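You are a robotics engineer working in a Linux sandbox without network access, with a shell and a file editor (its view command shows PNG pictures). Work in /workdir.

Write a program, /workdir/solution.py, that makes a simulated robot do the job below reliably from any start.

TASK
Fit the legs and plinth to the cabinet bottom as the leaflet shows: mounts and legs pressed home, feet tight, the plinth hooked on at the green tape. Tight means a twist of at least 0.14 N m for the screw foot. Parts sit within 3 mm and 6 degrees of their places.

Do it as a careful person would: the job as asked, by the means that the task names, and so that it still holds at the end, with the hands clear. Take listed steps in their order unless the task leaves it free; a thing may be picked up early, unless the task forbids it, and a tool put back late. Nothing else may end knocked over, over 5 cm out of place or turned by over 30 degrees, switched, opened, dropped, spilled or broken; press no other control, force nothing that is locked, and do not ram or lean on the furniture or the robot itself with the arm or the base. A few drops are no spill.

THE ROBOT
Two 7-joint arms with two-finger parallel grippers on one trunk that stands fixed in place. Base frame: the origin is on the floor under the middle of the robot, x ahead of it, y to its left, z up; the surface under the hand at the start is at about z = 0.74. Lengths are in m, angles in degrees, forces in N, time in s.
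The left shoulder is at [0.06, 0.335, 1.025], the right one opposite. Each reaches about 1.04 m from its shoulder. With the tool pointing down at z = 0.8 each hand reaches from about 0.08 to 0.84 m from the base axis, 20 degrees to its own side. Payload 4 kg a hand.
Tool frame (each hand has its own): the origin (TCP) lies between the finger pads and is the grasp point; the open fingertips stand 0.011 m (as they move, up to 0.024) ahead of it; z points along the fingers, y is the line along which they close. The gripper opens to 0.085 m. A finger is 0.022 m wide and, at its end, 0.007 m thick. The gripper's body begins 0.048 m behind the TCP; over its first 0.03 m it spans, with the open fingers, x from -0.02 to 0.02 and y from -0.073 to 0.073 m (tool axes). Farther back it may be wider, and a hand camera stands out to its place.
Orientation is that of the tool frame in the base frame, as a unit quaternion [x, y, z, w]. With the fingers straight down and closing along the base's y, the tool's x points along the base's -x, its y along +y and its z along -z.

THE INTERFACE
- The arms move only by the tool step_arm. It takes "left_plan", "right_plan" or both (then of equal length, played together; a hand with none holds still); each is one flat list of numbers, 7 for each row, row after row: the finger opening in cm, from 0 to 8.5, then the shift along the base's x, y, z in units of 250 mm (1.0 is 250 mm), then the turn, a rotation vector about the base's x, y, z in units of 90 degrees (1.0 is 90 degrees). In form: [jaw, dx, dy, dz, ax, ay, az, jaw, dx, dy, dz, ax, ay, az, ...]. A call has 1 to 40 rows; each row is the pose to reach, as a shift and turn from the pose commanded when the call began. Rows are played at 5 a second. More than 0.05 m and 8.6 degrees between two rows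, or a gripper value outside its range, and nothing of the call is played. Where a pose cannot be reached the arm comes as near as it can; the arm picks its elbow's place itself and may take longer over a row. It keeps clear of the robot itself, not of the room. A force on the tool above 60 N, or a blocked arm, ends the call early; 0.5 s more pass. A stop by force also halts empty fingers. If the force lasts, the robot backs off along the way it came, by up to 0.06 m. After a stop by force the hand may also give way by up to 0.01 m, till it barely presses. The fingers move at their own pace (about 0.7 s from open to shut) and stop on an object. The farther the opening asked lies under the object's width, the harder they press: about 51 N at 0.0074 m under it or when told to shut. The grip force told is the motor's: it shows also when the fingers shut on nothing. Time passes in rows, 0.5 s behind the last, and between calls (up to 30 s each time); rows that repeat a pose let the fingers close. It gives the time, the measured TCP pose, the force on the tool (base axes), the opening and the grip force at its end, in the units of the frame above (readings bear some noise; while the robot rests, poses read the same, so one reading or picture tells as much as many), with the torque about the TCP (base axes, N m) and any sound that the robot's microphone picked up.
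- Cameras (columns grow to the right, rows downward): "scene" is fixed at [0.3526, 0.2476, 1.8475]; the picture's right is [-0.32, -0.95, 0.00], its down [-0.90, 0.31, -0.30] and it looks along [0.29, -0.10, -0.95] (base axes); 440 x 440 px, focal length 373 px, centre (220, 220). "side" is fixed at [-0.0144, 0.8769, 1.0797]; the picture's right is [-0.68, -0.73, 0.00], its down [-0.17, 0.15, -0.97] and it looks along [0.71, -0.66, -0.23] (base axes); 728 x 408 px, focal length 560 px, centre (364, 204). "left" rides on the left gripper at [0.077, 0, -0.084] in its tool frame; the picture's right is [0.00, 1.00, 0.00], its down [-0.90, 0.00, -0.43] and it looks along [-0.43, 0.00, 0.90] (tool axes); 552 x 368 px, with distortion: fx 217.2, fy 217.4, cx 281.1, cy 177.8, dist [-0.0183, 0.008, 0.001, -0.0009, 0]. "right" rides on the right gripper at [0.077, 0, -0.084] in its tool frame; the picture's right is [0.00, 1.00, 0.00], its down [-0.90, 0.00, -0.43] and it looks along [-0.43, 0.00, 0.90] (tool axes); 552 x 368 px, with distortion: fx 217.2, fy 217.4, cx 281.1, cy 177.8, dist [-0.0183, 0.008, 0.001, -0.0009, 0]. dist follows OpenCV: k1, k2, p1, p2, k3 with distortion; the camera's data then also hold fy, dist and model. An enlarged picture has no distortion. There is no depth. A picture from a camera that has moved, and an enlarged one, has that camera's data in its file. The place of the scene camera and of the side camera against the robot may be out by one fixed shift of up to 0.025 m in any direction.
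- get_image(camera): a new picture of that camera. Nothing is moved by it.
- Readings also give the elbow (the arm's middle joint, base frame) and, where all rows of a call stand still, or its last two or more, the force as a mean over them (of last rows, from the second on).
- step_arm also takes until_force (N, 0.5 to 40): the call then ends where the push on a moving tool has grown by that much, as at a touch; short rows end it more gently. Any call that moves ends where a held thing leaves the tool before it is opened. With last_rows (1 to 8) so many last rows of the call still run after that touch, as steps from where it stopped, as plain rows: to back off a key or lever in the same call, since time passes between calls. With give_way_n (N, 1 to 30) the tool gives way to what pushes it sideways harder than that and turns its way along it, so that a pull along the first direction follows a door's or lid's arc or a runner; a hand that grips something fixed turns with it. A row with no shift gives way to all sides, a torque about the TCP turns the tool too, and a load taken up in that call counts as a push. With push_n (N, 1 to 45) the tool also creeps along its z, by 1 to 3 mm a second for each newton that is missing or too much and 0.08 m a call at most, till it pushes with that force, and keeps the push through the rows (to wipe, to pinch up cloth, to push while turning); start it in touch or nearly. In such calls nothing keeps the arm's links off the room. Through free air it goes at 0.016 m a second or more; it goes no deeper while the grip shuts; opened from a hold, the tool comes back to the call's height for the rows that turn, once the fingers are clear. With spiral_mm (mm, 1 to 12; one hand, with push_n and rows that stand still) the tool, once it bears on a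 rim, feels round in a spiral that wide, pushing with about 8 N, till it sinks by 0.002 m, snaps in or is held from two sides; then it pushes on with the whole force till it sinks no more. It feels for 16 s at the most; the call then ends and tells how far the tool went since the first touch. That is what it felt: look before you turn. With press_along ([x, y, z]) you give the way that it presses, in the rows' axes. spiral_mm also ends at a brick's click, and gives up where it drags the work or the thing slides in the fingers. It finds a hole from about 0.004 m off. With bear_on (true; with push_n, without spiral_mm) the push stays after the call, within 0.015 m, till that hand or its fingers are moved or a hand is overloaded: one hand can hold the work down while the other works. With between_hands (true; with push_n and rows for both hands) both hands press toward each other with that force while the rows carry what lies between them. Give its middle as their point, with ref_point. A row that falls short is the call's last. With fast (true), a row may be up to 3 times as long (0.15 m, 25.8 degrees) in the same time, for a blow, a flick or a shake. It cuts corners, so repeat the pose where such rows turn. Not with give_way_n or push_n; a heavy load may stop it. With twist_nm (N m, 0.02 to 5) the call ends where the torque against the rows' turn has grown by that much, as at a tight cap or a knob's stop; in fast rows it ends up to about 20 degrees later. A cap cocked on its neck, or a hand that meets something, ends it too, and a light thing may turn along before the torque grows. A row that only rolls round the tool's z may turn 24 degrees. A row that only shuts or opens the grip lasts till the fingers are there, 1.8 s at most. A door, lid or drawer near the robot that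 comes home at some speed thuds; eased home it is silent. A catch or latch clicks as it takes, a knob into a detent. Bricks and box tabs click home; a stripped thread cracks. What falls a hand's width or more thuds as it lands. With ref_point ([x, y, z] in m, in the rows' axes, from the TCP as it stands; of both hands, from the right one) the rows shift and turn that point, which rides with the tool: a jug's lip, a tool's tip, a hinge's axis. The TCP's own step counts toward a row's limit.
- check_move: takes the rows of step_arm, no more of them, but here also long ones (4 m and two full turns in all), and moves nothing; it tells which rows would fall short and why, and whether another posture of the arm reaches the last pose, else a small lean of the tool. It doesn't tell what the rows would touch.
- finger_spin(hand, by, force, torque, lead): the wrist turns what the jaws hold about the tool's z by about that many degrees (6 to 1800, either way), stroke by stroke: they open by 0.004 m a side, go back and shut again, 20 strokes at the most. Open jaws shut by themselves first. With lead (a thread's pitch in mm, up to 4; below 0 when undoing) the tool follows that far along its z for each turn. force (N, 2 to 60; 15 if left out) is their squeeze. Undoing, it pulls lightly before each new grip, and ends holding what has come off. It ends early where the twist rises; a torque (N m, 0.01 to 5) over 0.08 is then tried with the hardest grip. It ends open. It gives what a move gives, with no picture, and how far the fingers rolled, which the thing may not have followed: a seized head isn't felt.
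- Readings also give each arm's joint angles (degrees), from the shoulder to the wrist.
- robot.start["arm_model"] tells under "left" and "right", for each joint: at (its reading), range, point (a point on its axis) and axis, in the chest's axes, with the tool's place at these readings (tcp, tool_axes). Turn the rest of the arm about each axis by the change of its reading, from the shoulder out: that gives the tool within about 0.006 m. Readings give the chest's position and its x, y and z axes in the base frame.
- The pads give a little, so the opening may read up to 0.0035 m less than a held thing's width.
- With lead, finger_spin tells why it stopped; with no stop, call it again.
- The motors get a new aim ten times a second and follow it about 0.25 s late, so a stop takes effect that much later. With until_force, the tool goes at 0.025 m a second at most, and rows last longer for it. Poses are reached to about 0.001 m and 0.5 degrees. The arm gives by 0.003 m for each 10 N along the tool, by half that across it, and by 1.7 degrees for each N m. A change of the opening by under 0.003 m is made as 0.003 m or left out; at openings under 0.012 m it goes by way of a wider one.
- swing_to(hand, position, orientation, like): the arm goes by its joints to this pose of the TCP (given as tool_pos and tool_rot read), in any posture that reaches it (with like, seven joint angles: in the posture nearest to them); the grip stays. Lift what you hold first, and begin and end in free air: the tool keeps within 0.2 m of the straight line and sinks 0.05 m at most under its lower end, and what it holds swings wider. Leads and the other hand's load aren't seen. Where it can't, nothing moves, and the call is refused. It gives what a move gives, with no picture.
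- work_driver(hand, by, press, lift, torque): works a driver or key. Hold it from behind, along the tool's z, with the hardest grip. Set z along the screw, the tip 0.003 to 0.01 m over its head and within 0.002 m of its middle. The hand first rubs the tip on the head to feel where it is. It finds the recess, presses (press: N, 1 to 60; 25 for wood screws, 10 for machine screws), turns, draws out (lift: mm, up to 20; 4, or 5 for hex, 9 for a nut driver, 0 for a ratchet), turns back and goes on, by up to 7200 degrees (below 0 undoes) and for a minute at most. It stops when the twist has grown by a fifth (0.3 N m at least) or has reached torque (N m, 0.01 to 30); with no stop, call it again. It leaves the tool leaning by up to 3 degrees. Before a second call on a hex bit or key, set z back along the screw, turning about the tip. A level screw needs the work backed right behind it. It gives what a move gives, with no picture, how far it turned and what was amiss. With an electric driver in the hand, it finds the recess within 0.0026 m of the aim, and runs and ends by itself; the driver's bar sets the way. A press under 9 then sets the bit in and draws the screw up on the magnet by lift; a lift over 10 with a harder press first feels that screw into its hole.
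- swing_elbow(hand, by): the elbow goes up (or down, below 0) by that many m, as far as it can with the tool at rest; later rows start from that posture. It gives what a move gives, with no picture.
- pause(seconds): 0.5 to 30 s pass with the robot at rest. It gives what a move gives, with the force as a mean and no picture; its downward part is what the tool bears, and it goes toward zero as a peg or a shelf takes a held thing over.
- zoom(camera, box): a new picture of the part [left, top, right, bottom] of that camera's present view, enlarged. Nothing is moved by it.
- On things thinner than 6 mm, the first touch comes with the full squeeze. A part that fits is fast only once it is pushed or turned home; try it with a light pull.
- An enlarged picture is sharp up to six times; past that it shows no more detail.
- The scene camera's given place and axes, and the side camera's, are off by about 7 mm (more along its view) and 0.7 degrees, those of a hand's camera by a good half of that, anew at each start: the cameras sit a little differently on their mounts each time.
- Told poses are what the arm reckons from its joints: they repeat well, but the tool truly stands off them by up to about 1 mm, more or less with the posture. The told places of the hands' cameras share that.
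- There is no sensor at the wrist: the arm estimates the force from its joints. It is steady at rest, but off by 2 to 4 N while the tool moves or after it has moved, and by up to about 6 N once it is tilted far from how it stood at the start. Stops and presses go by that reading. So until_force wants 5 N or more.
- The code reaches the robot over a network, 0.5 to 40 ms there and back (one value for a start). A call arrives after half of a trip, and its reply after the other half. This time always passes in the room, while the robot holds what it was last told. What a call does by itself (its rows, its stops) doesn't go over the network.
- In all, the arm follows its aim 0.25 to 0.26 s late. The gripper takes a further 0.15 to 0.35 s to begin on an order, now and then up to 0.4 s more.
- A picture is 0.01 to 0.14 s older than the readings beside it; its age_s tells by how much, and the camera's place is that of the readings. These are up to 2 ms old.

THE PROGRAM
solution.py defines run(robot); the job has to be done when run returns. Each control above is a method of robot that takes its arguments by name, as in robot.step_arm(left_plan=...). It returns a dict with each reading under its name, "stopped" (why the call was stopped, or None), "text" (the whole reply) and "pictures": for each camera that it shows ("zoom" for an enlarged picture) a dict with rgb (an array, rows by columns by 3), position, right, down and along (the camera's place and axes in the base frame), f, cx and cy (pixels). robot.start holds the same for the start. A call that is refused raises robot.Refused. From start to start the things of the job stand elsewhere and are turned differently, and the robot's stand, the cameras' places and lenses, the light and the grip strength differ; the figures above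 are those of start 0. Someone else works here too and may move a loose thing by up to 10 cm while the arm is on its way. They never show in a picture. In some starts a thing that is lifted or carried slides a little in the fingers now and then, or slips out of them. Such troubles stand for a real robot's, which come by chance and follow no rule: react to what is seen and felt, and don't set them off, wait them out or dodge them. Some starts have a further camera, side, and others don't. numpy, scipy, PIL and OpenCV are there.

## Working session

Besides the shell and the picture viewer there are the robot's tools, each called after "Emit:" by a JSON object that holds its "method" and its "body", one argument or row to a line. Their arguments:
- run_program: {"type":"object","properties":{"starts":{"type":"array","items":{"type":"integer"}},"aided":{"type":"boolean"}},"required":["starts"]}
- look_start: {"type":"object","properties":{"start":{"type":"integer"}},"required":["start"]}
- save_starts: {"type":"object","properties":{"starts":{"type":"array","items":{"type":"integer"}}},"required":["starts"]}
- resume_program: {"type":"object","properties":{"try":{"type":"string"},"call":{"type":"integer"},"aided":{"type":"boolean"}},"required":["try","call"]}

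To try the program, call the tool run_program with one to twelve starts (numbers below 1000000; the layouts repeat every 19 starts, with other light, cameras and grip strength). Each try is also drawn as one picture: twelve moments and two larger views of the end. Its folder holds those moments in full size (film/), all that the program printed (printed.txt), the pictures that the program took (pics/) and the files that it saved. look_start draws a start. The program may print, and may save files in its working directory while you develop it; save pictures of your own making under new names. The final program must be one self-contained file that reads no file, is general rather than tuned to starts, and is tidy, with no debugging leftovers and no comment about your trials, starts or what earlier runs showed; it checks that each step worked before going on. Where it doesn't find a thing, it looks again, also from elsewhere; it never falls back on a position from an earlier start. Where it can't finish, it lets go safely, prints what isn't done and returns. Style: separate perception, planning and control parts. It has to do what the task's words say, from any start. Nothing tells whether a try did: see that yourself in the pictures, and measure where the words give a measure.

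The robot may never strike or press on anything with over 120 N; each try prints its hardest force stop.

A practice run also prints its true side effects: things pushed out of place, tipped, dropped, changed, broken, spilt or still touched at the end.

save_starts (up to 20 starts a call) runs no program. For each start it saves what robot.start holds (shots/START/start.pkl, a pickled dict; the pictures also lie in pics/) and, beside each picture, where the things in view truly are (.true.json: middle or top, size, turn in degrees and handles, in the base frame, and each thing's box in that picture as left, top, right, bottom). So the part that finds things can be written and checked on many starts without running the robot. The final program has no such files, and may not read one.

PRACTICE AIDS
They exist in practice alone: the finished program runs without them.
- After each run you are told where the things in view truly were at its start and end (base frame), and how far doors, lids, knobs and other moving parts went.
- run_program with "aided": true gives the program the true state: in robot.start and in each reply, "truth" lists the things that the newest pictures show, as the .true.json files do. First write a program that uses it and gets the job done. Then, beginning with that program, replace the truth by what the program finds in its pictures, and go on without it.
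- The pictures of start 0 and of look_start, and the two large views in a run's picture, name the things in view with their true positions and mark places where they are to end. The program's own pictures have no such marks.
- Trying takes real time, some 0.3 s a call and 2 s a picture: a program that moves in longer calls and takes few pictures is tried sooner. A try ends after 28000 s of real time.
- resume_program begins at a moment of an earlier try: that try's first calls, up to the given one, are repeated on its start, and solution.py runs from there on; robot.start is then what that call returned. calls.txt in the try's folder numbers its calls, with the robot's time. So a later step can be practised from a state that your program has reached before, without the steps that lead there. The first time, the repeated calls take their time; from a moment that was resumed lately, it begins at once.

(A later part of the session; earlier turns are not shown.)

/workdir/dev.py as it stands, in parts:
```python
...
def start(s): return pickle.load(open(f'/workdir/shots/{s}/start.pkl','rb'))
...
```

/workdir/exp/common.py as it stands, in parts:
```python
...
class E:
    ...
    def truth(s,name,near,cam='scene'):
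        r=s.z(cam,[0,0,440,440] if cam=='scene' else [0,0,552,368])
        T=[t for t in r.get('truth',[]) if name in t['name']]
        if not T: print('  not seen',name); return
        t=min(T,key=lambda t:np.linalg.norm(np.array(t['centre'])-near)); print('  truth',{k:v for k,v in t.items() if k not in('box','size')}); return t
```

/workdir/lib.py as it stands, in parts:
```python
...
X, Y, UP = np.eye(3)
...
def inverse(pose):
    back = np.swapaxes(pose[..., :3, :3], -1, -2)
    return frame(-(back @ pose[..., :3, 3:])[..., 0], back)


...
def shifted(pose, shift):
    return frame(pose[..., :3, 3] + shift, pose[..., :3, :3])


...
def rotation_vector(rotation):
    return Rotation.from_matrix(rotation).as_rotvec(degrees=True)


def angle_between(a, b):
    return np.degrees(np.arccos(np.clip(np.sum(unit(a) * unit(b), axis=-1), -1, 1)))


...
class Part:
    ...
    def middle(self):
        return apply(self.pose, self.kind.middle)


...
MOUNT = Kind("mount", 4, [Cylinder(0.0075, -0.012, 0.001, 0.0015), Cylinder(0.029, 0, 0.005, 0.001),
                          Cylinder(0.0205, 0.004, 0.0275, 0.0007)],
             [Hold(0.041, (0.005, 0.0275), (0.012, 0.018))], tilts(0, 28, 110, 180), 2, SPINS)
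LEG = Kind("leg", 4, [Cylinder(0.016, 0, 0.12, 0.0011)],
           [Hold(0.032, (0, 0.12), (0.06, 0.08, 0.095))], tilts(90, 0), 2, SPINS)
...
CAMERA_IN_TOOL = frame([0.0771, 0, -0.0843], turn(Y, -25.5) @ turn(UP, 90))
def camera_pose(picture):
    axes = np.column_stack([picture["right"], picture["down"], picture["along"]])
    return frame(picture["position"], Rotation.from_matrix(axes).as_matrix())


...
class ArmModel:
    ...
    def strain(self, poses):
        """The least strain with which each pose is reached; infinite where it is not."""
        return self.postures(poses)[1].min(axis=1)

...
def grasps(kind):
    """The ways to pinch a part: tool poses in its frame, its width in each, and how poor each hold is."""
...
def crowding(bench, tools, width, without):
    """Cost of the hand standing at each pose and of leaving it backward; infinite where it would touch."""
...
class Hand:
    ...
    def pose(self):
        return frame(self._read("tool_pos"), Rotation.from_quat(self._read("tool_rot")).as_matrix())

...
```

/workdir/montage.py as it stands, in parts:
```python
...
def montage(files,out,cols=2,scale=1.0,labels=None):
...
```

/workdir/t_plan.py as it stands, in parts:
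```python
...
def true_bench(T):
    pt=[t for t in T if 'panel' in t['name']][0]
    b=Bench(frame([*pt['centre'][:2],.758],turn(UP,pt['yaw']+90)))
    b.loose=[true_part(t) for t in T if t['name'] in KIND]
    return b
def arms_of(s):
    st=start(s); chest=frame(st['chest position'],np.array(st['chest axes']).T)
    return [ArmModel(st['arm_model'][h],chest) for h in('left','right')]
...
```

```bash
cd /workdir && cat src/40_kinematics.py src/45_planner.py src/60_control.py
```

```text
# ======================================================================================
# Planning
# ======================================================================================

class ArmModel:
    """Kinematics of one arm: where its joints put the tool, and which poses it reaches well."""

    SWIVELS = np.array([-45, -20, 0, 20, 45])

    def __init__(self, model, chest):
        points = apply(chest, np.array(model["point"]))
        axes = unit(np.array(model["axis"]) @ chest[:3, :3].T)
        tool = chest @ frame(model["tcp"], Rotation.from_matrix(np.array(model["tool_axes"]).T).as_matrix())
        for joint in reversed(range(7)):
            undo = turned(np.eye(4), turn(axes[joint], -model["at"][joint]), points[joint])
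            points[joint + 1:] = apply(undo, points[joint + 1:])
            axes[joint + 1:] = axes[joint + 1:] @ undo[:3, :3].T
            tool = undo @ tool
        self.points, self.axes, self.tool = points, axes, tool
        self.limits = np.array(model["range"])
        self.signs = np.sign([axis[1 if joint % 2 else 2] for joint, axis in enumerate(axes)])
        self.shoulder = np.array([points[0, 0], points[0, 1], points[1, 2]])
        self.upper, self.fore = points[3, 2] - points[1, 2], points[5, 2] - points[3, 2]
        self.hand = tool[2, 3] - points[5, 2]
        self.outward = np.sign(self.shoulder[1])

    def forward(self, joints):
        """Tool poses and the places of the seven joints, for a stack of joint angles."""
        pose, places = frame(np.zeros((len(joints), 3))), []
        for joint in range(7):
            places.append(apply(pose, self.points[joint]))
            pose = pose @ turned(np.eye(4), turn(self.axes[joint], joints[:, joint]), self.points[joint])
        return pose @ self.tool, np.stack(places, axis=1)

    def postures(self, poses):
        """Approximate joint angles (poses x options x 7) and how strained each option is."""
        wrist = poses[:, :3, 3] - self.hand * poses[:, :3, 2] - self.shoulder
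        span = np.linalg.norm(wrist, axis=1)
        length = np.clip(span, 0.2, self.upper + self.fore - 1e-4)
        along = unit(wrist)
        above = unit(UP - along * along[:, 2:])
        foot = (self.upper ** 2 - self.fore ** 2 + length ** 2) / (2 * length)
        rise = np.sqrt(np.maximum(self.upper ** 2 - foot ** 2, 0))
        options, strains = [], []
        for swivel in self.SWIVELS:
            side = np.cos(np.radians(swivel)) * above + np.sin(np.radians(swivel)) * np.cross(above, along)
            elbow = along * foot[:, None] + side * rise[:, None]
            q1, q2 = heading(elbow), angle_between(elbow, UP)
            base = turn(UP, q1) @ turn(Y, q2)
            forearm = np.einsum("nji,nj->ni", base, along * length[:, None] - elbow)
            q3, q4 = heading(forearm), angle_between(forearm, UP)
            base = base @ turn(UP, q3) @ turn(Y, q4)
            rest = np.swapaxes(base, 1, 2) @ poses[:, :3, :3] @ self.tool[:3, :3].T
            q5, q6 = heading(rest[:, :, 2]), angle_between(rest[:, :, 2], UP)
            q7 = np.degrees(np.arctan2(rest[:, 2, 1], -rest[:, 2, 0]))
            for wrist_angles in ((q5, q6, q7), (q5 + 180, -q6, q7 + 180)):
                joints = wrapped(np.column_stack([q1, q2, q3, q4, *wrist_angles]) * self.signs)
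                options.append(joints)
                strains.append(self._strain(joints, span) + 0.3 * ((swivel * self.outward - 10) / 45) ** 2)
        return np.stack(options, axis=1), np.stack(strains, axis=1)

    def _strain(self, joints, span):
        room = np.minimum(joints - self.limits[:, 0], self.limits[:, 1] - joints)
        room[:, 3] = self.limits[3, 1] - joints[:, 3]
        slack = self.upper + self.fore - span
        strain = np.sum(np.maximum(1 - room / [30, 20, 30, 12, 70, 15, 45], 0) ** 2, axis=1)
        strain += 1.5 * np.maximum(1 - slack / 0.05, 0) ** 2 + 0.3 * np.maximum(1 - abs(joints[:, 5]) / 20, 0)
        strain += 0.3 * (joints[:, 4] / 120) ** 2
        return np.where((room.min(axis=1) > 4) & (slack > 0.004), strain, np.inf)

    def strain(self, poses):
        """The least strain with which each pose is reached; infinite where it is not."""
        return self.postures(poses)[1].min(axis=1)

    def refine(self, joints, pose):
        """Joint angles near the given ones that put the tool exactly at the pose."""
        joints = joints.copy()
        for _ in range(6):
            tools = self.forward(joints + np.vstack([np.zeros(7), 0.1 * np.eye(7)]))[0]
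            spin = np.radians(rotation_vector(tools[:, :3, :3] @ pose[:3, :3].T))
            errors = np.column_stack([tools[:, :3, 3] - pose[:3, 3], 0.3 * spin])
            jacobian = (errors[1:] - errors[0]).T / 0.1
            joints -= jacobian.T @ np.linalg.solve(jacobian @ jacobian.T + 2e-8 * np.eye(6), errors[0])
        return np.clip(joints, self.limits[:, 0], self.limits[:, 1])

    def ranked_postures(self, pose, now):
        """Joint angles for one pose, the easiest to take from the present ones first."""
        options, strains = self.postures(pose[None])
        cost = strains[0] + abs(options[0] - now).max(axis=1) / 250
        return [self.refine(options[0, i], pose) for i in np.argsort(cost)[:4] if np.isfinite(cost[i])]
DOWN = turn(Y, 180)
JAW_PLAY = 0.016
STANDOFF = 0.07
GREATEST_LEAN = 76
REGRASP_COST = 1.5


def leaning(azimuth, lean, roll=0):
    """Tool rotation that leans off straight down toward an azimuth; with no roll the camera is on top."""
    return turn(UP, azimuth) @ turn(Y, -lean) @ turn(UP, 180 + roll) @ DOWN


def backed(tool, distance):
    return tool @ frame(-distance * UP)


def clearance(tools, spheres, solids):
    """For each tool pose, the least gap (at most 0.05) between spheres riding on it and the solids."""
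    least = np.full(len(tools), 0.05)
    if not len(tools):
        return least
    centres, radii = apply(tools, spheres[:, :3]), spheres[:, 3]
    low, high = centres.min(axis=0) - radii[:, None] - 0.05, centres.max(axis=0) + radii[:, None] + 0.05
    for solid, pose in solids:
        corners = apply(pose, solid.vertices)
        near = np.all((high > corners.min(axis=0)) & (low < corners.max(axis=0)), axis=1)
        if near.any():
            gaps = solid.distance((centres[:, near] - pose[:3, 3]) @ pose[:3, :3]) - radii[near]
            least = np.minimum(least, gaps.min(axis=1))
    return least


def skin_spheres(kind, pose=np.eye(4)):
    return np.column_stack([apply(pose, kind.skin), np.zeros(len(kind.skin))])


@functools.lru_cache(maxsize=None)
def grasps(kind):
    """The ways to pinch a part: tool poses in its frame, its width in each, and how poor each hold is."""
    found = []
    for hold in kind.holds:
        tip, spheres = fingertip(hold.width), hand_spheres(hold.width + 0.008)
        line = np.array([[hold.centre, 0, z] for z in np.arange(hold.heights[0] + 0.0005, hold.heights[1], 0.001)])
        for spin, pitch, station, bite in itertools.product(hold.spins, range(-180, 180, 15), hold.stations,
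                                                            (0.004, 0.008, 0.0115, 0.018)):
            rotation = turn(UP, spin) @ turn(Y, pitch) @ DOWN
            tool = frame([hold.centre, 0, station] - (tip - bite) * rotation[:, 2], rotation)
            x, _, z = apply(inverse(tool), line).T
            contact = 0.001 * np.sum(ramp(np.minimum(0.011 - abs(x), np.minimum(tip - z, z - tip + 0.0375)), 0, 0.006))
            eye = apply(tool, CAMERA_IN_TOOL[:3, 3])
            if contact > 0.005 and (kind.distance(apply(tool, spheres[:, :3])) - spheres[:, 3]).min() > 0.0025:
                cost = 1.5 * max(1 - contact / min(0.025, np.ptp(hold.heights)), 0) + 0.003 * abs(wrapped(2 * spin) % 180)
                if kind is LEG:
                    cost += 3 * abs(station - kind.middle[2]) + 1.5 * ramp(np.linalg.norm(eye[:2]), 0.07, 0.03)
                found.append((tool, hold.width, cost))
    return tuple(np.array(column) for column in zip(*found))


def crowding(bench, tools, width, without):
    """Cost of the hand standing at each pose and of leaving it backward; infinite where it would touch."""
    spheres, things = hand_spheres(width + JAW_PLAY), bench.things(without)
    lean = angle_between(tools[:, :3, 2], -UP)
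    cost = np.where(lean < GREATEST_LEAN, 0.4 * (lean / 45) ** 2 + 1.5 * ramp(lean, 50, 75), np.inf)
    able = np.nonzero(np.isfinite(cost))[0]
    able = able[clearance(tools[able], np.vstack([spheres, hand_spheres(width)[:2]]), bench.surfaces()) > 0.0015]
    gaps = np.min([clearance(backed(tools[able], back), spheres, things) for back in (0, 0.025, 0.05)], axis=0)
    extra = np.full(len(tools), np.inf)
    extra[able] = np.where(gaps > 0.001, 2 * ramp(gaps, 0.014, 0) ** 2, np.inf)
    return cost + extra


def reaching(arm, tools, rise, cost):
    """The given costs plus the arm's strain at each pose and above it."""
    able = np.nonzero(np.isfinite(cost))[0]
    total = np.full(len(tools), np.inf)
    if len(able):
        total[able] = cost[able] + np.maximum(arm.strain(tools[able]), arm.strain(shifted(tools[able], rise * UP)))
    return total


def grasp_table(bench, arms, part, pose, rise=0.06):
    """For each arm and grasp of a part at a pose: the least cost, and the tool pose that has it."""
    own, widths, poorness = grasps(part.kind)
    tools = pose @ part.kind.symmetries @ own[:, None]
    cost = np.empty(tools.shape[:2])
    for width in np.unique(widths):
        chosen = tools[widths == width]
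        cost[widths == width] = crowding(bench, chosen.reshape(-1, 4, 4), width, part).reshape(chosen.shape[:2])
    costs = np.array([reaching(arm, tools.reshape(-1, 4, 4), rise, cost.ravel()).reshape(cost.shape) for arm in arms])
    return costs.min(axis=2) + poorness / 2, tools[np.arange(len(own)), costs.argmin(axis=2)]


def staging_poses(bench, part):
    """Free places on the panel where a part can be put down, to be taken up anew."""
    kind, poses = part.kind, []
    for (x, y), rest in itertools.product(((-0.07, 0), (0, -0.06), (0, 0.06)), kind.rests):
        if rest[2, 2] < 0.99 and kind is not LEG and part.pose[2, 2] > -0.3:
            continue
        for yaw in [0] if kind.round and abs(rest[2, 2]) > 0.99 else range(0, 360, 45):
            pose = kind.resting(turn(UP, yaw) @ rest, apply(bench.panel, [x, y, 0]))
            if clearance(pose[None], skin_spheres(kind), bench.things(part))[0] > 0.015:
                poses.append(pose)
    return poses if kind is not PLINTH else []


@dataclass
class Move:
    """One hand takes a part at the tool pose pick and brings it to the pose destination."""
    cost: float
    arm: int
    pick: np.ndarray
    width: float
    destination: np.ndarray
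    final: bool


def plan_move(bench, arms, part, goal):
    """The next move that brings a part toward its goal, by way of up to two places where it is taken anew."""
    start, picks = grasp_table(bench, arms, part, part.pose)
    end = grasp_table(bench, arms, part, goal, ENTRY[part.kind] + 0.03)[0]
    routes = [(start + end, goal)]
    stages = staging_poses(bench, part) if (start + end).min() > 2 * REGRASP_COST else []
    if stages:
        tables = np.array([grasp_table(bench, arms, part, stage)[0] for stage in stages])
        onward = (tables + end).min(axis=(1, 2))
        between = (tables[:, None] + tables).min(axis=(2, 3))
        onward = np.minimum(onward, (between + REGRASP_COST + onward).min(axis=1))
        routes += [(start + table + REGRASP_COST + rest, stage) for table, rest, stage in zip(tables, onward, stages)]
    costs, destination = min(routes, key=lambda route: route[0].min())
    arm, grasp = np.unravel_index(costs.argmin(), costs.shape)
    if not np.isfinite(costs.min()):
        raise Trouble(f"there is no way to take the {part.kind.name} to its place")
    return Move(costs.min(), arm, picks[arm, grasp], grasps(part.kind)[1][grasp], destination, destination is goal)


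def plan_release(bench, arm, load, goal, rise):
    """(cost, tool pose) with which the hand best brings its load to the goal."""
    tools = goal @ load.kind.symmetries @ inverse(load.grasp)
    costs = reaching(arm, tools, rise, crowding(bench, tools, load.width, None))
    return costs.min(), tools[costs.argmin()]


def camera_on(point, rotations, distance, upward):
    """Tool poses that show a point from a distance, above the picture's middle by the slope upward."""
    cameras = rotations @ CAMERA_IN_TOOL[:3, :3]
    return frame(point - distance * cameras @ unit([0, -upward, 1]), cameras) @ inverse(CAMERA_IN_TOOL)


def plan_looks(bench, arms, point, distance, across=UP * 0):
    """(arm, tool pose) for looks at a point from clearly different sides, the best first.

    Rays are kept steep and, if a direction across is given, square to it.
    """
    rotations = np.array([leaning(azimuth, lean, roll) for azimuth in range(-120, 121, 20)
                          for lean in (0, 15, 30, 45, 60) for roll in (0, 90, 180, 270)])
    tools = camera_on(point, rotations, distance, 0.15)
    rays = unit(point - apply(tools, CAMERA_IN_TOOL[:3, 3]))
    cost = (angle_between(rays, -UP) / 50) ** 2 + 5 * (rays @ across) ** 2
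    cost[clearance(tools, hand_spheres(0.085), bench.things() + bench.surfaces()) < 0.025] = np.inf
    costs = np.array([reaching(arm, tools, 0.02, cost) + 0.5 * abs(point[1] - arm.shoulder[1]) for arm in arms])
    while np.isfinite(costs.min()):
        arm, index = np.unravel_index(costs.argmin(), costs.shape)
        yield arm, tools[index]
        costs[:, angle_between(rays, rays[index]) < 20] = np.inf


def plan_strokes(bench, arms, centre):
    """(arm, tool poses) of clockwise strokes about the upright through a foot's disc, the best first."""
    plans = []
    for (index, arm), lean in itertools.product(enumerate(arms), (0, 12, 24, 36)):
        rotations = np.array([leaning(heading(centre - arm.shoulder) + angle, lean) for angle in np.arange(90, -91, -7.5)])
        tools = backed(frame(centre, rotations), 0.008)
        gaps = clearance(tools, hand_spheres(0.075), [(solid, pose) for solid, pose in bench.things()
                                                      if np.linalg.norm((pose[:3, 3] - centre)[:2]) > 0.01])
        costs = reaching(arm, tools, 0.03, np.where(gaps > 0.005, 0.4 * (lean / 45) ** 2, np.inf))
        for rows in (16, 12, 8, 5):
            worst = np.lib.stride_tricks.sliding_window_view(costs, rows + 1).max(axis=1)
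            plans.append((worst.min() + 16 / rows, index, tools[worst.argmin():worst.argmin() + rows + 1]))
    return [plan[1:] for plan in sorted(plans, key=lambda plan: plan[0]) if np.isfinite(plan[0])]


def along(waypoints, step, angle=7.5):
    """Poses along the straight ways between waypoints, no farther apart than a step and an angle."""
    poses = []
    for start, end in zip(waypoints, waypoints[1:]):
        count = max(np.linalg.norm(end[:3, 3] - start[:3, 3]) / step,
                    np.linalg.norm(rotation_vector(end[:3, :3] @ start[:3, :3].T)) / angle)
        poses.extend(blend(start, end, np.linspace(0, 1, int(count) + 2)[1:]))
    return np.array(poses)


def plan_paths(bench, arm, joints, start, end, spheres):
    """Lists of waypoints from one tool pose to another that keep the spheres clear, the lowest first."""
    solids = bench.things() + bench.surfaces()
    margin = min(0.02, clearance(np.array([start, end]), spheres, solids).min() - 0.003)
    fractions = np.linspace(0, 1, 7)
    courses = [blend(start, end, fractions)]
    for posture in arm.ranked_postures(end, joints)[:1]:
        rotations = arm.forward(joints + fractions[1:-1, None] * (posture - joints))[0][:, :3, :3]
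        courses.append(frame(courses[0][:, :3, 3], [start[:3, :3], *rotations, end[:3, :3]]))
        if abs(posture[6] - joints[6]) > 150:
            courses.reverse()
    top = max(start[2, 3], end[2, 3])
    for height, pull in sorted(itertools.product((0, top, *(top + np.array([0.03, 0.07, 0.12, 0.2]))), (0, 0.1, 0.2)),
                               key=lambda way: max(way[0], top - 0.01) + way[1]):
        for course in courses:
            middle = shifted(course, np.outer(np.maximum(height - course[:, 2, 3], 0), UP)
                             - np.outer(pull * np.sin(np.pi * fractions), X))
            waypoints = [start, *middle, end]
            poses = along(waypoints, 0.015, 5)
            if clearance(poses, spheres, solids).min() >= margin and np.isfinite(arm.strain(poses[len(poses) // 8:])).all():
                yield waypoints
# ======================================================================================
# Control
# ======================================================================================

class Hand:
    """One arm with its gripper and camera."""

    def __init__(self, robot, name, readings):
        self.robot, self.name, self.readings = robot, name, readings
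        chest = frame(readings["chest position"], np.array(readings["chest axes"]).T)
        self.arm = ArmModel(robot.start["arm_model"][name], chest)
        self.aim = self.pose
        self.jaw = min(self.width, 0.085)

    def _read(self, key):
        return np.array(self.readings[f"{self.name}_{key}"], float)

    @property
    def pose(self):
        return frame(self._read("tool_pos"), Rotation.from_quat(self._read("tool_rot")).as_matrix())

    @property
    def joints(self):
        return self._read("joint angles")

    @property
    def width(self):
        return float(self._read("width"))

    def _call(self, tool, **arguments):
        try:
            reply = getattr(self.robot, tool)(**arguments)
        except self.robot.Refused as refusal:
            raise Trouble(f"{tool} was refused: {refusal}") from None
        self.readings.update(reply)
        return reply

    def swing(self, pose, joints):
        reply = self._call("swing_to", hand=self.name, position=pose[:3, 3].tolist(), like=joints.tolist(),
                           orientation=Rotation.from_matrix(pose[:3, :3]).as_quat().tolist())
        self.aim = self.pose if reply["stopped"] else pose
        return reply

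    def play(self, poses, jaw=None, **options):
        """Play one row for each pose."""
        self.jaw = self.jaw if jaw is None else jaw
        shifts = (poses[:, :3, 3] - self.aim[:3, 3]) / 0.25
        spins = rotation_vector(poses[:, :3, :3] @ self.aim[:3, :3].T) / 90
        rows = np.column_stack([np.full(len(poses), 100 * self.jaw), shifts, spins])
        reply = self._call("step_arm", **{f"{self.name}_plan": rows.ravel().tolist()}, **options)
        self.aim = self.pose if reply["stopped"] else poses[-1]
        if not options and np.linalg.norm(self.pose[:3, 3] - self.aim[:3, 3]) > 0.01:
            raise Trouble("fell short: " + reply["text"])
        return reply

    def line(self, pose, step=0.03, **options):
        distance = np.linalg.norm(pose[:3, 3] - self.aim[:3, 3])
        angle = np.linalg.norm(rotation_vector(pose[:3, :3] @ self.aim[:3, :3].T))
        count = int(np.clip(np.ceil(max(distance / step, angle / 7)), 1, 40))
        return self.play(blend(self.aim, pose, np.arange(1, count + 1) / count), **options)
```

```bash
cd /workdir && cat build.py dev.py t_common.py t_find.py t_plan.py exp/common.py exp/survey.py montage.py
```

```text
import sys,glob
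parts=[open(f).read().strip('\n') for f in sorted(glob.glob('/workdir/src/*.py'))]
text='\n\n\n'.join(parts)+'\n'
open('/workdir/lib.py','w').write(text)
for f in sys.argv[1:]: text+='\n\n'+open(f).read()
open('/workdir/solution.py','w').write(text)
compile(text,'solution.py','exec'); print(len(text.splitlines()),'lines')
import json,glob,pickle,numpy as np,cv2
from PIL import Image
def loadpic(f):
    f=f.replace('.png','').replace('.json','')
    d=json.load(open(f+'.json')); d={k:(np.array(v) if isinstance(v,list) else v) for k,v in d.items()}
    d['rgb']=np.array(Image.open(f+'.png').convert('RGB')); return d
def truth(s):
    T={}
    for f in glob.glob(f'/workdir/shots/{s}/pics/*.true.json'):
        for t in json.load(open(f))['things']: T[(t['name'],tuple(t['centre']))]=t
    return list(T.values())
def start(s): return pickle.load(open(f'/workdir/shots/{s}/start.pkl','rb'))
def onplane(p,u,v,z):
    d=p['along']+p['right']*(u-p['cx'])/p['f']+p['down']*(v-p['cy'])/p['f']
    return p['position']+d*(z-p['position'][2])/d[2]
from lib import *
from dev import *
from montage import montage
np.set_printoptions(precision=2,suppress=True,linewidth=200)
def survey(f,verbose=False):
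    o=pickle.load(open(f,'rb'))
    pt=[t for t in o['truth'] if 'panel' in t['name']][0]; pT=frame([*pt['centre'][:2],.758],turn(UP,pt['yaw']+90))
    o['corr']={};o['bal']={};o['panel']=pT
    for h in o['cal']:
        V=[View(p) for p in o['cal'][h]]
        F=[x for x in o.get('fing',[]) if x[0]==h]
        c,p=calibrate(V,pT,(0.004,0.5),(0.02 if F else 0.0005,2)); bal=white_balance(V,p)
        if F:
            lm=fingertip_landmarks(View(F[1][3],c,bal),F[1][1])
            c,p=calibrate(V,pT,(0.004,0.5),(0.02,2),lm)
            if verbose: print(f[5:16],h,len(lm),(p[:3,3]-pT[:3,3])*1e3,[ (apply(c,b)-a)*1e3 for a,b in fingertip_landmarks(View(F[0][3],c,bal),F[0][1])])
        o['corr'][h]=c;o['bal'][h]=bal
    V=[View(p) for p in o['scene']]
    p0=find_panel(V[0],0.758); 
    c,_=calibrate(V,p,(0.02,0.5),(0.0002,0.05)); o['corr']['scene']=c
    for v in V: v.pose=v.told@c
    o['bal']['scene']=white_balance(V,p)
    return o
def draw(v,pieces,pose,im=None,col=(255,0,0),count=200):
    if im is None: im=np.clip(v.colours,0,255).astype(np.uint8).copy(); im[v.hidden>0,1]=np.maximum(im[v.hidden>0,1],70)
    for p in v.project(apply(pose,outline(v,pieces,pose,count)[0])): cv2.circle(im,(int(round(p[0])),int(round(p[1]))),0,col,-1)
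    return im
from t_common import *
import time,sys
O=pickle.load(open('O.pkl','rb'))
ims=[]
NAME={'mount':'leg mount','leg':'cabinet leg','foot':'screw foot','clip':'plinth clip','plinth':'plinth board'}
def report(parts,truth):
    out=[]
    used=set()
    for p in parts:
        c=p.middle+(p.pose[:3,1]*0.005 if p.kind is PLINTH else 0)+(p.pose[:3,0]*0.01 if p.kind is CLIP else 0)
        T=[(i,t) for i,t in enumerate(truth) if 'panel' not in t['name']]
        i,t=min(T,key=lambda t:np.linalg.norm(np.array(t[1]['centre'])-c)); used.add(i)
        d=np.linalg.norm(np.array(t['centre'])-c)*1e3; tilt=angle_between(p.pose[:3,2],UP)
        bad=NAME[p.kind.name]!=t['name'] or d>8 or abs(tilt-t['tilt'])>5
        out.append(f"{'!!' if bad else ''}{p.kind.name}:{d:.0f}"+(f"(s{p.support:.2f} t{tilt:.0f}/{t['tilt']} {t['name']} {c})" if bad else ''))
    out+=['MISSING %s %s'%(t['name'],t['centre']) for i,t in enumerate(truth) if i not in used and 'panel' not in t['name']]
    return ' '.join(out)
if __name__=='__main__':
  for k,o in enumerate(O):
    t0=time.time()
    v=View(stitch(o['scene'],2),o['corr']['scene'],o['bal']['scene']); P=o['panel']
    area=table_mask(v,P)
    signs=find_signs(v,area,P,0.15)
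    pl=find_plinth(v,area,P); parts=[pl] if pl else []; t1=time.time()
    if pl: v.hide([BOARD.vertices],pl.pose,0)
    parts+=find_parts(v,area,[(CLIP,r) for r in CLIP.laid_out],P); t2=time.time()
    v.hidden|=1-cv2.erode(area,disc(2))
    parts+=find_parts(v,area,[(K,r) for K in (MOUNT,LEG,FOOT) for r in K.laid_out],P); t3=time.time()
    rack=find_rack(v,[p for p in parts if p.kind is MOUNT]); signs+=find_signs(v,area,P,0)
    print(k,report(parts,o['truth']),'rack',rack is not None,len(signs),np.diff([t0,t1,t2,t3,time.time()]))
    v.hidden[:]=0
    im=np.clip(v.colours,0,255).astype(np.uint8); im[area==0]//=2
    for p in parts: draw(v,p.kind.pieces,p.pose,im,{MOUNT:(255,0,0),LEG:(0,255,0),FOOT:(0,255,255)}.get(p.kind,(255,0,255)))
    if rack is not None: draw(v,[RACK.vertices],rack,im,(255,255,0),400)
    for b in signs: draw(v,[b.vertices[b.vertices[:,2]<0.75]],np.eye(4),im,(255,0,0),800)
    ims.append(im[100:720])
  montage(ims,'view/a.png',3,0.7)
from t_common import *
import time,sys
KIND={'leg mount':MOUNT,'cabinet leg':LEG,'screw foot':FOOT,'plinth clip':CLIP,'plinth board':PLINTH}
def true_part(t):
    k=KIND[t['name']]; c=np.array(t['centre'])
    if k is PLINTH:
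        R=turn(UP,t['yaw']+90); return Part(k,frame(c+R@[0,-0.005,-0.0625],R),1,True)
    R=turn(UP,t['yaw'])@turn(Y,t['tilt'])
    if k is CLIP: c=c-0.01*R[:,0]
    return Part(k,frame(c-R@k.middle,R),1,True)
def true_bench(T):
    pt=[t for t in T if 'panel' in t['name']][0]
    b=Bench(frame([*pt['centre'][:2],.758],turn(UP,pt['yaw']+90)))
    b.loose=[true_part(t) for t in T if t['name'] in KIND]
    return b
def arms_of(s):
    st=start(s); chest=frame(st['chest position'],np.array(st['chest axes']).T)
    return [ArmModel(st['arm_model'][h],chest) for h in('left','right')]
if __name__=='__main__':
  for k in KINDS: t=time.time(); print(k.name,len(grasps(k)[0]),'%.1f'%(time.time()-t))
  for s in map(int,sys.argv[1:]):
    b=true_bench(truth(s)); arms=arms_of(s); out=[]; t0=time.time()
    b.signs=[Block(apply(b.panel,[[0.16,-.22,0],[0.16,.24,0],[.4,.3,0],[.4,-.25,0]])[:,:2],.74,1.05)]
    for kind,holes in ((MOUNT,(1,3,0,2)),(LEG,(1,3,0,2)),(CLIP,(1,0)),(FOOT,(1,3,0,2)),(PLINTH,(0,))):
        for hole in holes:
            c=[p for p in b.loose if p.kind is kind]
            if not c: out.append('none'); b.record(kind,hole); continue
            p=c[0]; txt=kind.name[0]+str(hole)+':'
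            try:
                for _ in range(4):
                    m=plan_move(b,arms,p,b.seat(kind,hole))
                    txt+='%s%.1f/%.0f'%('LR'[m.arm],m.cost,angle_between(m.pick[:3,2],-UP))
                    if m.final: break
                    p.pose=m.destination; txt+='>'
            except Trouble as e: txt+='!!'
            b.loose.remove(p); b.record(kind,hole)
            if kind is FOOT:
                P=plan_strokes(b,arms,apply(b.seat(FOOT,hole),0.03*UP)); txt+='(%s%d,%.0f)'%('LR'[P[0][0]],len(P[0][1])-1,angle_between(P[0][1][0][:3,2],-UP)) if P else '(!!)'
            out.append(txt)
    print(s,' '.join(out),'%.0fs'%(time.time()-t0),flush=True)
import pickle, time
np.set_printoptions(precision=4,suppress=True,linewidth=200)
DOWN=turn(Y,180)
class E:
    def __init__(s,robot):
        s.robot=robot; s.rd=dict(robot.start); s.H={h:Hand(robot,h,s.rd) for h in('left','right')}
    def z(s,cam,box): return s.robot.zoom(camera=cam,box=[float(b) for b in box])
    def go(s,h,T):
        qs=s.H[h].arm.ranked_postures(T,s.H[h].joints)
        if not qs: print('unreachable',h,T[:3,3]); return False
        try: s.H[h].swing(T,qs[0]); return True
        except Trouble as e: print(e); return False
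    def park(s,h):
        k=1 if h=='left' else -1
        return s.go(h,frame([0.25,0.68*k,1.08],turn(UP,180+k*50)@DOWN))
    def jaw(s,h,w):
        return s.H[h].play(s.H[h].aim[None],w)
    def show(s,h,tag,r,full=False):
        t=r['text']
        extra=[l for l in t.split('\n') if not any(l.startswith(p) for p in('left_','right_','clock','chest','left joints','right joints','stopped in'))]
        print(tag,'| t',r['clock'],'pos',r[h+'_tool_pos'],'F',r[h+'_wrist_force'],'M',r[h+'_ft_torque'],'w',r[h+'_width'],'g',r[h+'_grasp_force'],'| stop',(r['stopped'] or '')[:150],'|',' / '.join(extra)[:600])
        if full: print({k:v for k,v in r.items() if k not in('pictures','truth','text','arm_model')})
    def truth(s,name,near,cam='scene'):
        r=s.z(cam,[0,0,440,440] if cam=='scene' else [0,0,552,368])
        T=[t for t in r.get('truth',[]) if name in t['name']]
        if not T: print('  not seen',name); return
        t=min(T,key=lambda t:np.linalg.norm(np.array(t['centre'])-near)); print('  truth',{k:v for k,v in t.items() if k not in('box','size')}); return t
import pickle, time
def run(robot):
    rd=dict(robot.start); H={h:Hand(robot,h,rd) for h in('left','right')}
    out={'cal':{'left':[],'right':[]},'scene':[],'close':[],'truth':robot.start['truth']}
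    def z(cam,box): return robot.zoom(camera=cam,box=[float(b) for b in box])['pictures']['zoom']
    def go(h,T):
        qs=H[h].arm.ranked_postures(T,H[h].joints)
        if not qs: print('unreachable',h,T[:3,3]); return False
        try: H[h].swing(T,qs[0]); return True
        except Trouble as e: print(e); return False
    DOWN=turn(Y,180)
    def park(h):
        s=1 if h=='left' else -1
        return go(h,frame([0.25,0.68*s,1.08],turn(UP,180+s*50)@DOWN))
    park('right'); park('left')
    full=z('scene',[0,0,440,440]); out['scene'].append(full); print(full['f'],full['cx'])
    panel=find_panel(View(full),0.758)
    print('panel',None if panel is None else panel[:3,3])
    pt=[t for t in out['truth'] if 'panel' in t['name']][0]
    panel=frame([*pt['centre'][:2],0.758],turn(UP,pt['yaw']+90))
    v=View(full)
    for y in (-0.42,0,0.42):
        c=v.project(panel[:3,3]+[0.02,y,0]); s=v.pixels_per_metre(panel[:3,3])*0.33
        c=np.clip(c,s,440-s); out['scene'].append(z('scene',[c[0]-s,c[1]-s,c[0]+s,c[1]+s]))
    for h in('left','right'):
        hd=H[h]; tgt=apply(panel,[-0.05,0.06 if h=='left' else -0.12,0])
        az=heading(tgt-hd.arm.shoulder)
        for lean,yaw in ((40,180),(10,270),(10,180),(10,90),(20,0)):
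            if h=='right': yaw=-yaw
            R=turn(UP,az)@turn(Y,-lean)@turn(UP,yaw)@DOWN
            Rc=R@CAMERA_IN_TOOL[:3,:3]
            eye=tgt-0.34*Rc@unit([0,-0.25,1])
            T=frame(eye,Rc)@inverse(CAMERA_IN_TOOL)
            T[2,3]=max(T[2,3],0.95)
            if go(h,T): out['cal'][h].append(z(h,[96,0,466,247]))
        T=frame(apply(panel,[-0.08,0.0 if h=='left' else -0.05,0.13]),turn(UP,0 if h=='right' else 180)@DOWN)
        if h=='right': T[:3,3]=apply(panel,[-0.11,-0.05,0.10])
        else: T[:3,3]=apply(panel,[0.0,0.0,0.10])
        if go(h,T):
            for jaw in (0.085,0.04):
                hd.play(np.repeat(hd.aim[None],4,0),jaw); out.setdefault('fing',[]).append((h,hd.width,hd.pose,z(h,[156,150,406,317])))
            hd.play(np.repeat(hd.aim[None],4,0),0.085)
        for t in out['truth']:
            c=np.array(t['centre'])
            if 'panel' in t['name'] or (c[1]>panel[1,3])!=(h=='left'): continue
            if np.random.RandomState(int(1000*c[0]+len(out['close']))).rand()<0.35 and 'plinth' not in t['name']: continue
            az=heading(c-hd.arm.shoulder); dist=0.36 if 'board' in t['name'] else 0.29
            for lean in (12,25,35,45,55):
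                R=turn(UP,az)@turn(Y,-lean)@turn(UP,180)@DOWN; Rc=R@CAMERA_IN_TOOL[:3,:3]
                T=frame(c-dist*Rc@unit([0,-0.2,1]),Rc)@inverse(CAMERA_IN_TOOL)
                T[2,3]=max(T[2,3],0.95)
                if hd.arm.strain(T[None])[0]<1: break
            if go(h,T):
                k=View(dict(robot.start['pictures'][h])); k.pose=hd.pose@CAMERA_IN_TOOL
                p=k.project(c); s=k.pixels_per_metre(c)*(0.18 if 'board' in t['name'] else 0.085)
                s=min(s,184); p=np.clip(p,[1.5*s,s],[552-1.5*s,368-s])
                out['close'].append((h,t,z(h,[p[0]-1.5*s,p[1]-s,p[0]+1.5*s,p[1]+s])))
            if 'leg'==t['name'][-3:] and t['tilt']>45:
                a=turn(UP,t['yaw'])@X
                T=frame(c-0.2*Rc@unit([0,-0.2,1]),Rc)@inverse(CAMERA_IN_TOOL); T[2,3]=max(T[2,3],0.88 if any(u['tilt']==0 and u['name'][-3:]=='leg' for u in out['truth']) else 0.8)
                if T[2,3]<0.87 and go(h,T):
                    k.pose=hd.pose@CAMERA_IN_TOOL
                    for e in (1,-1):
                        p=k.project(c+e*0.042*a); s=31; p=np.clip(p,[1.5*s,s],[552-1.5*s,368-s])
                        out.setdefault('ends',[]).append((h,t,e,z(h,[p[0]-1.5*s,p[1]-s,p[0]+1.5*s,p[1]+s])))
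                    hd.line(shifted(hd.aim,[0,0,0.1]))
            if 'board' in t['name']:
                for dx,dy,lean in ((-0.05,0.13,0),(-0.12,0.10,10)):
                    T=frame(c+[dx,dy,0.10],turn(UP,-80)@turn(Y,-lean)@DOWN)
                    if go(h,T):
                        k.pose=hd.pose@CAMERA_IN_TOOL; p=k.project(c); s=130; p=np.clip(p,[1.5*s,s],[552-1.5*s,368-s])
                        out.setdefault('board',[]).append((h,t,z(h,[p[0]-1.5*s,p[1]-s,p[0]+1.5*s,p[1]+s])))
                        for e in (1,-1):
                            p=k.project(c+[0.085*e,0.01,-0.02]); s=35; p=np.clip(p,[1.5*s,s],[552-1.5*s,368-s])
                            out['board'].append((h,t,z(h,[p[0]-1.5*s,p[1]-s,p[0]+1.5*s,p[1]+s])))
                hd.line(shifted(hd.aim,[0,0,0.07]))
        park(h)
    pickle.dump(out,open('survey.pkl','wb'))
    print('done',rd['clock'])
import sys
from PIL import Image, ImageDraw
def montage(files,out,cols=2,scale=1.0,labels=None):
    ims=[Image.open(f).convert('RGB') if isinstance(f,str) else Image.fromarray(f) for f in files]
    ims=[i.resize((int(i.width*scale),int(i.height*scale)),Image.LANCZOS) for i in ims]
    w=max(i.width for i in ims);h=max(i.height for i in ims)
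    rows=(len(ims)+cols-1)//cols
    M=Image.new('RGB',(w*cols,h*rows))
    d=ImageDraw.Draw(M)
    for k,i in enumerate(ims):
        M.paste(i,((k%cols)*w,(k//cols)*h))
        lab=labels[k] if labels else (files[k][-28:] if isinstance(files[k],str) else str(k))
        d.text(((k%cols)*w+3,(k//cols)*h+3),lab,fill=(255,255,0))
    M.save(out)
if __name__=='__main__':
    montage(sys.argv[4:],sys.argv[1],int(sys.argv[2]),float(sys.argv[3]))
```

View /workdir/start0/pics/000_scene.png

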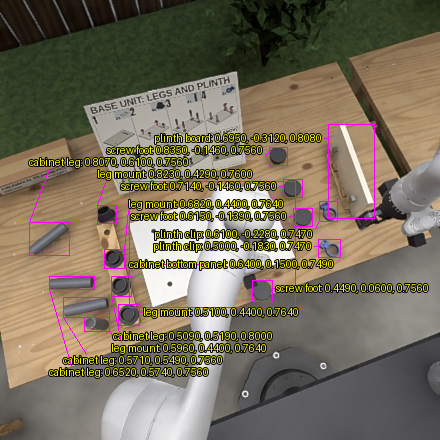

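View /workdir/start0/pics/000_side.png

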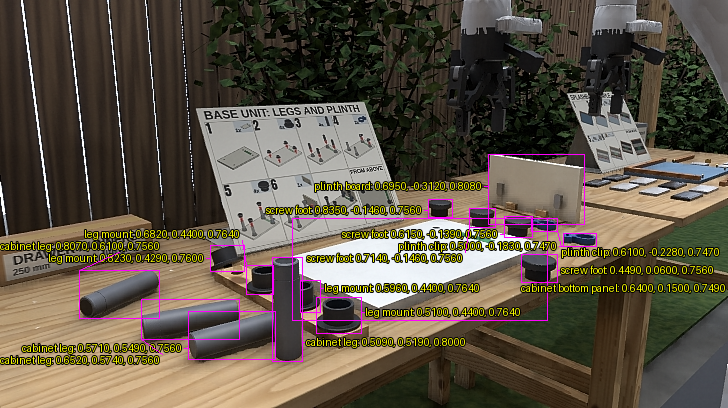

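```bash
cd /workdir && nproc && cat > t_far.py <<'EOF'
from t_plan import *
for s,name,pos in ((5,LEG,(0.925,0.448)),(16,LEG,(0.914,0.604)),(16,MOUNT,(0.9,0.4)),(18,MOUNT,(0.957,0.378)),(17,LEG,(0.915,0.406)),(1,MOUNT,(0.9,0.671))):
    b=true_bench(truth(s)); arms=arms_of(s)
    p=min([p for p in b.loose if p.kind is name],key=lambda p:np.linalg.norm(p.middle[:2]-pos))
    own,widths,poor=grasps(p.kind)
    tools=(p.pose@p.kind.symmetries@own[:,None]).reshape(-1,4,4)
    cr=crowding(b,tools,widths[0],p)
    lean=angle_between(tools[:,:3,2],-UP)
    st=arms[0].strain(tools); st2=arms[0].strain(shifted(tools,0.06*UP))
    print(s,p.kind.name,p.middle,'axis',p.pose[:3,2],'panel',b.panel[:3,3],'shoulder',arms[0].shoulder)
    print('  free leans',np.unique(lean[np.isfinite(cr)].round()),'\n  reach leans',np.unique(lean[np.isfinite(st)&(lean<80)].round())[:6],np.unique(lean[np.isfinite(st2)&(lean<80)].round())[:6],'both',(np.isfinite(cr)&np.isfinite(st)&np.isfinite(st2)).sum(), (cr+np.maximum(st,st2)).min())
EOF
python3 t_far.py; python3 - <<'EOF'
import sys; sys.path.insert(0,'/workdir')
from montage import montage
montage([f'/workdir/shots/{s}/pics/000_scene.png' for s in (5,16,17,18)],'/workdir/view/a.png',2,1.3)
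EOF
```

```text
2
5 leg [0.93 0.45 0.76] axis [0.39 0.92 0.  ] panel [0.65 0.12 0.76] shoulder [0.06 0.33 1.02]
  free leans [ 0. 15. 21. 30. 33. 45. 47. 60.] 
  reach leans [33. 41. 45. 47. 52. 60.] [33. 41. 45. 47. 52. 60.] both 4 1.8968486801920674
16 leg [0.91 0.6  0.76] axis [ 0.07 -1.    0.  ] panel [0.64 0.15 0.76] shoulder [0.06 0.33 1.02]
  free leans [ 0. 15. 21. 30. 33. 45. 47. 60.] 
  reach leans [30. 33. 41. 45. 47. 52.] [33. 41. 45. 47. 52. 60.] both 0 inf
16 mount [0.91 0.4  0.76] axis [0. 0. 1.] panel [0.64 0.15 0.76] shoulder [0.06 0.33 1.02]
  free leans [ 0. 15. 30. 45. 60.] 
  reach leans [30. 45. 60. 75.] [30. 45. 60. 75.] both 41 0.22266124771041326
18 mount [0.96 0.38 0.76] axis [0. 0. 1.] panel [0.64 0.17 0.76] shoulder [0.06 0.33 1.02]
  free leans [ 0. 15. 30. 45. 60.] 
  reach leans [45. 60. 75.] [45. 60. 75.] both 16 0.4148591336186732
17 leg [0.92 0.41 0.76] axis [ 0.71 -0.71  0.  ] panel [0.64 0.11 0.76] shoulder [0.06 0.33 1.02]
  free leans [ 0. 15. 21. 30. 33. 45. 47. 60.] 
  reach leans [33. 41. 45. 47. 52. 60.] [33. 41. 45. 47. 52. 60.] both 10 0.5379021775882713
1 mount [0.9  0.67 0.76] axis [0. 0. 1.] panel [0.67 0.31 0.76] shoulder [0.06 0.33 1.02]
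  free leans [ 0. 15. 30. 45. 60.] 
  reach leans [45. 60. 75.] [45. 60. 75.] both 15 0.4166510311762812
```

View /workdir/view/a.png

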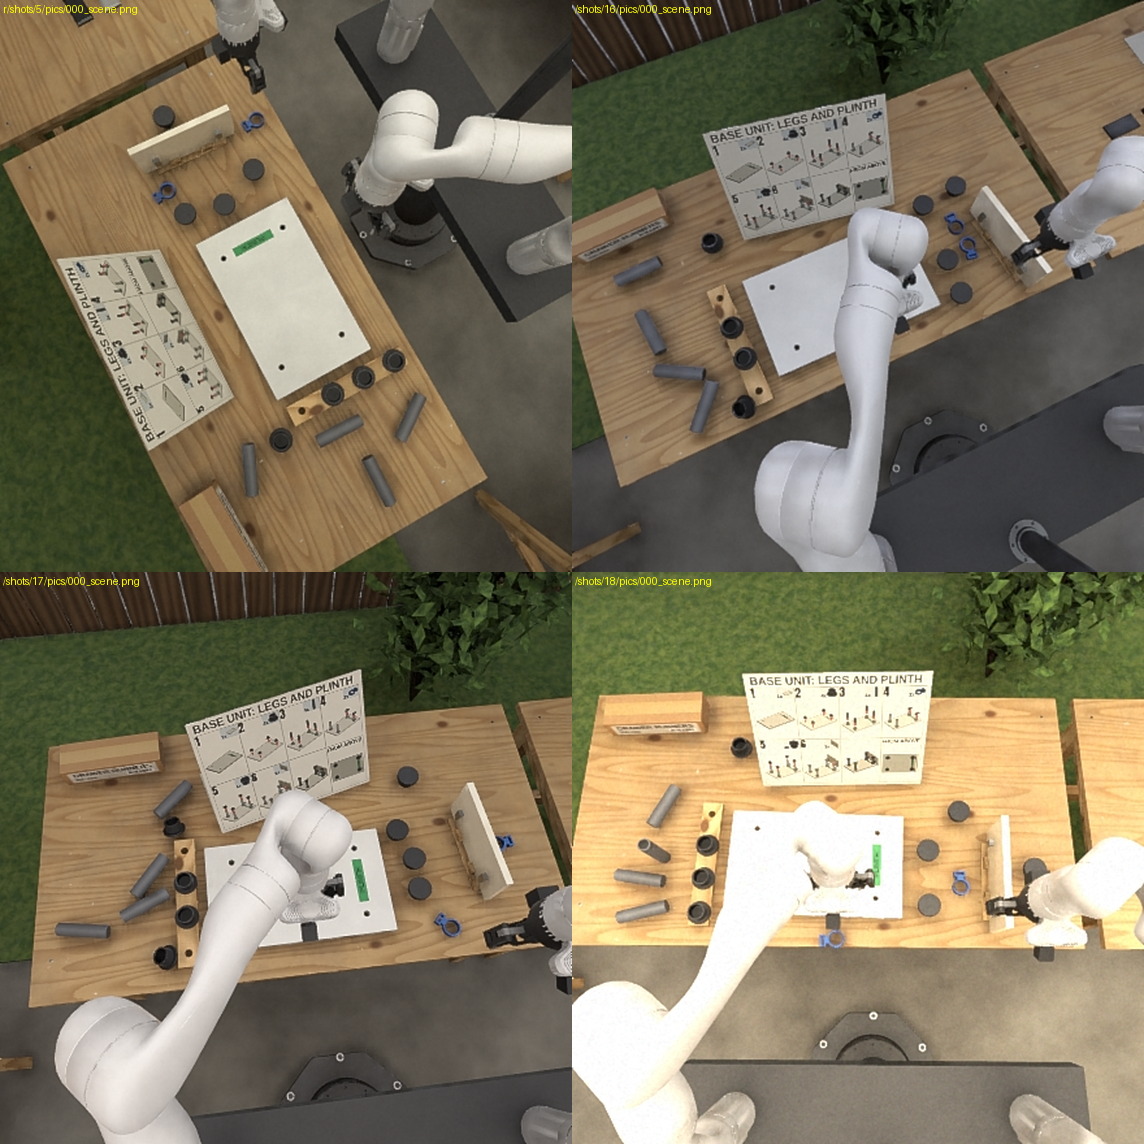

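```bash
cd /workdir && cat exp/e3.py && cat exp/e2.py | head -60 && grep -rh -A3 "fall short" runs/*/printed.txt | head -12 | cut -c1-600; python3 - <<'EOF'
import sys; sys.path.insert(0,'/workdir')
from t_common import *
O=pickle.load(open('O.pkl','rb'))
o=O[0]
print([ (p['rgb'].shape,round(p['f'])) for p in o['scene']],[ (p['rgb'].shape,round(p['f'])) for p in o['cal']['left'][:1]],[(x[3]['rgb'].shape,round(x[3]['f'])) for x in o['ends'][:1]+o['fing'][:1]],[(x[2]['rgb'].shape,round(x[2]['f'])) for x in o['close'][:2]])
print({k:v for k,v in o['cal']['left'][0].items() if k!='rgb'})
for o in O[:9]:
    for x in o.get('fing',[])[::2]:
        D=inverse(CAMERA_IN_TOOL)@inverse(x[2])@camera_pose(x[3]); print(x[0],D[:3,3]*1e3,rotation_vector(D[:3,:3]),'corr',o['corr'][x[0]][:3,3]*1e3,rotation_vector(o['corr'][x[0]][:3,:3]))
for s in range(0,19,3):
    st=start(s); print(s,{c:(p['rgb'].shape[:2],round(p['f'],1),round(p['cx'],1),round(p['cy'],1)) for c,p in st['pictures'].items()},st['chest position'],st['left_tool_pos'],st['right_tool_pos'])
EOF
```

```text
def run(robot):
    e=E(robot); L=e.H['left']; R=e.H['right']
    e.jaw('right',0.075)
    R.line(shifted(R.aim,[0,0,0.06]))
    c=np.array([0.555,-0.005,0.899]); az=heading(c-R.arm.shoulder)
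    def T(a,z):
        Rm=turn(UP,a)@turn(Y,-25)@turn(UP,180)@DOWN
        return frame([c[0],c[1],z]-0.008*Rm[:,2],Rm)
    e.go('right',T(az+45,0.96)); z=0.899
    R.line(T(az+45,z))
    for i in range(14):
        e.show('right','grip',e.jaw('right',0.045))
        r=R.play(np.array([T(az+45-a,z-a/360*0.003) for a in np.arange(1,13)*7.5]),twist_nm=0.35); e.show('right','turn',r)
        a=wrapped(heading(R.pose[:3,2])-az); print('   at',a)
        z-=(45-a)/360*0.003
        r=R._call('pause',seconds=0.5); e.show('right','pause',r)
        e.show('right','open',e.jaw('right',0.07))
        e.truth('foot',c,'right')
        R.play(np.array([T(az+b,z) for b in np.linspace(a,45,13)[1:]]))
    e.truth('panel',c,'right')
def run(robot):
    e=E(robot); L=e.H['left']; R=e.H['right']
    hole=np.array([0.555,-0.005,0.758])
    ring=np.array([0.5,-0.183,0])-0.01*turn(UP,33)@X
    Rm=turn(UP,33)@DOWN
    e.go('right',frame(ring+[0,0,0.9],Rm)); e.jaw('right',0.06)
    e.show('right','down',R.line(frame(ring+[0,0,0.7655],Rm)))
    e.show('right','grip',e.jaw('right',0.03))
    R.line(frame(ring+[0,0,0.95],Rm))
    Rm=turn(UP,-90)@DOWN
    e.go('right',frame(hole+[0,0,0.19],Rm))
    R.line(frame(hole+[0,0,0.156],Rm))
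    e.truth('clip',hole+[0,0,0.13],'right')
    e.show('right','slide',R.line(frame(hole+[0,0,0.088],Rm),step=0.004,until_force=8))
    e.truth('clip',hole+[0,0,0.1],'right')
    e.show('right','open',e.jaw('right',0.06))
    e.show('right','pause',R._call('pause',seconds=1))
    R.line(shifted(R.aim,[0,0,0.12]))
    e.truth('clip',hole+[0,0,0.05],'right')
    foot=np.array([0.615,-0.139,0]); Rm=DOWN
    e.go('right',frame(foot+[0,0,0.95],Rm)); e.jaw('right',0.08)
    R.line(frame(foot+[0,0,0.775],Rm))
    e.show('right','grip',e.jaw('right',0.045))
    R.line(frame(foot+[0,0,0.95],Rm))
    R.line(frame(hole+[0,0,0.19],Rm))
    R.line(frame(hole+[0,0,0.165],Rm))
    e.truth('foot',hole+[0,0,0.15],'right')
    e.show('right','touch',R.line(shifted(R.aim,[0,0,-0.03]),step=0.002,until_force=6))
    e.truth('foot',hole+[0,0,0.15],'right')
    for i in range(8):
        r=R._call('finger_spin',hand='right',by=180,torque=0.2,lead=2.0); e.show('right','spin',r)
        e.truth('foot',hole+[0,0,0.15],'right')
{'stopped': None, 'text': 'right hand would fall short: row 3, 4 (row 3: joint 4 at its end (1 is at the shoulder); short by 0.082 m and 0.0 degrees; no clear posture reaches the last pose from here)', 'right hand would fall short': 'row 3, 4 (row 3: joint 4 at its end (1 is at the shoulder); short by 0.082 m and 0.0 degrees; no clear posture reaches the last pose from here)', 'pictures': {}}
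clock: 9.6
left_tool_pos: [0.7801, 0.4701, 0.9196]
left_tool_rot: [-0.001, 0.985, 0.003, 0.173]Traceback (most recent call last):
  File "<stdin>", line 5, in <module>
KeyError: 'ends'
```

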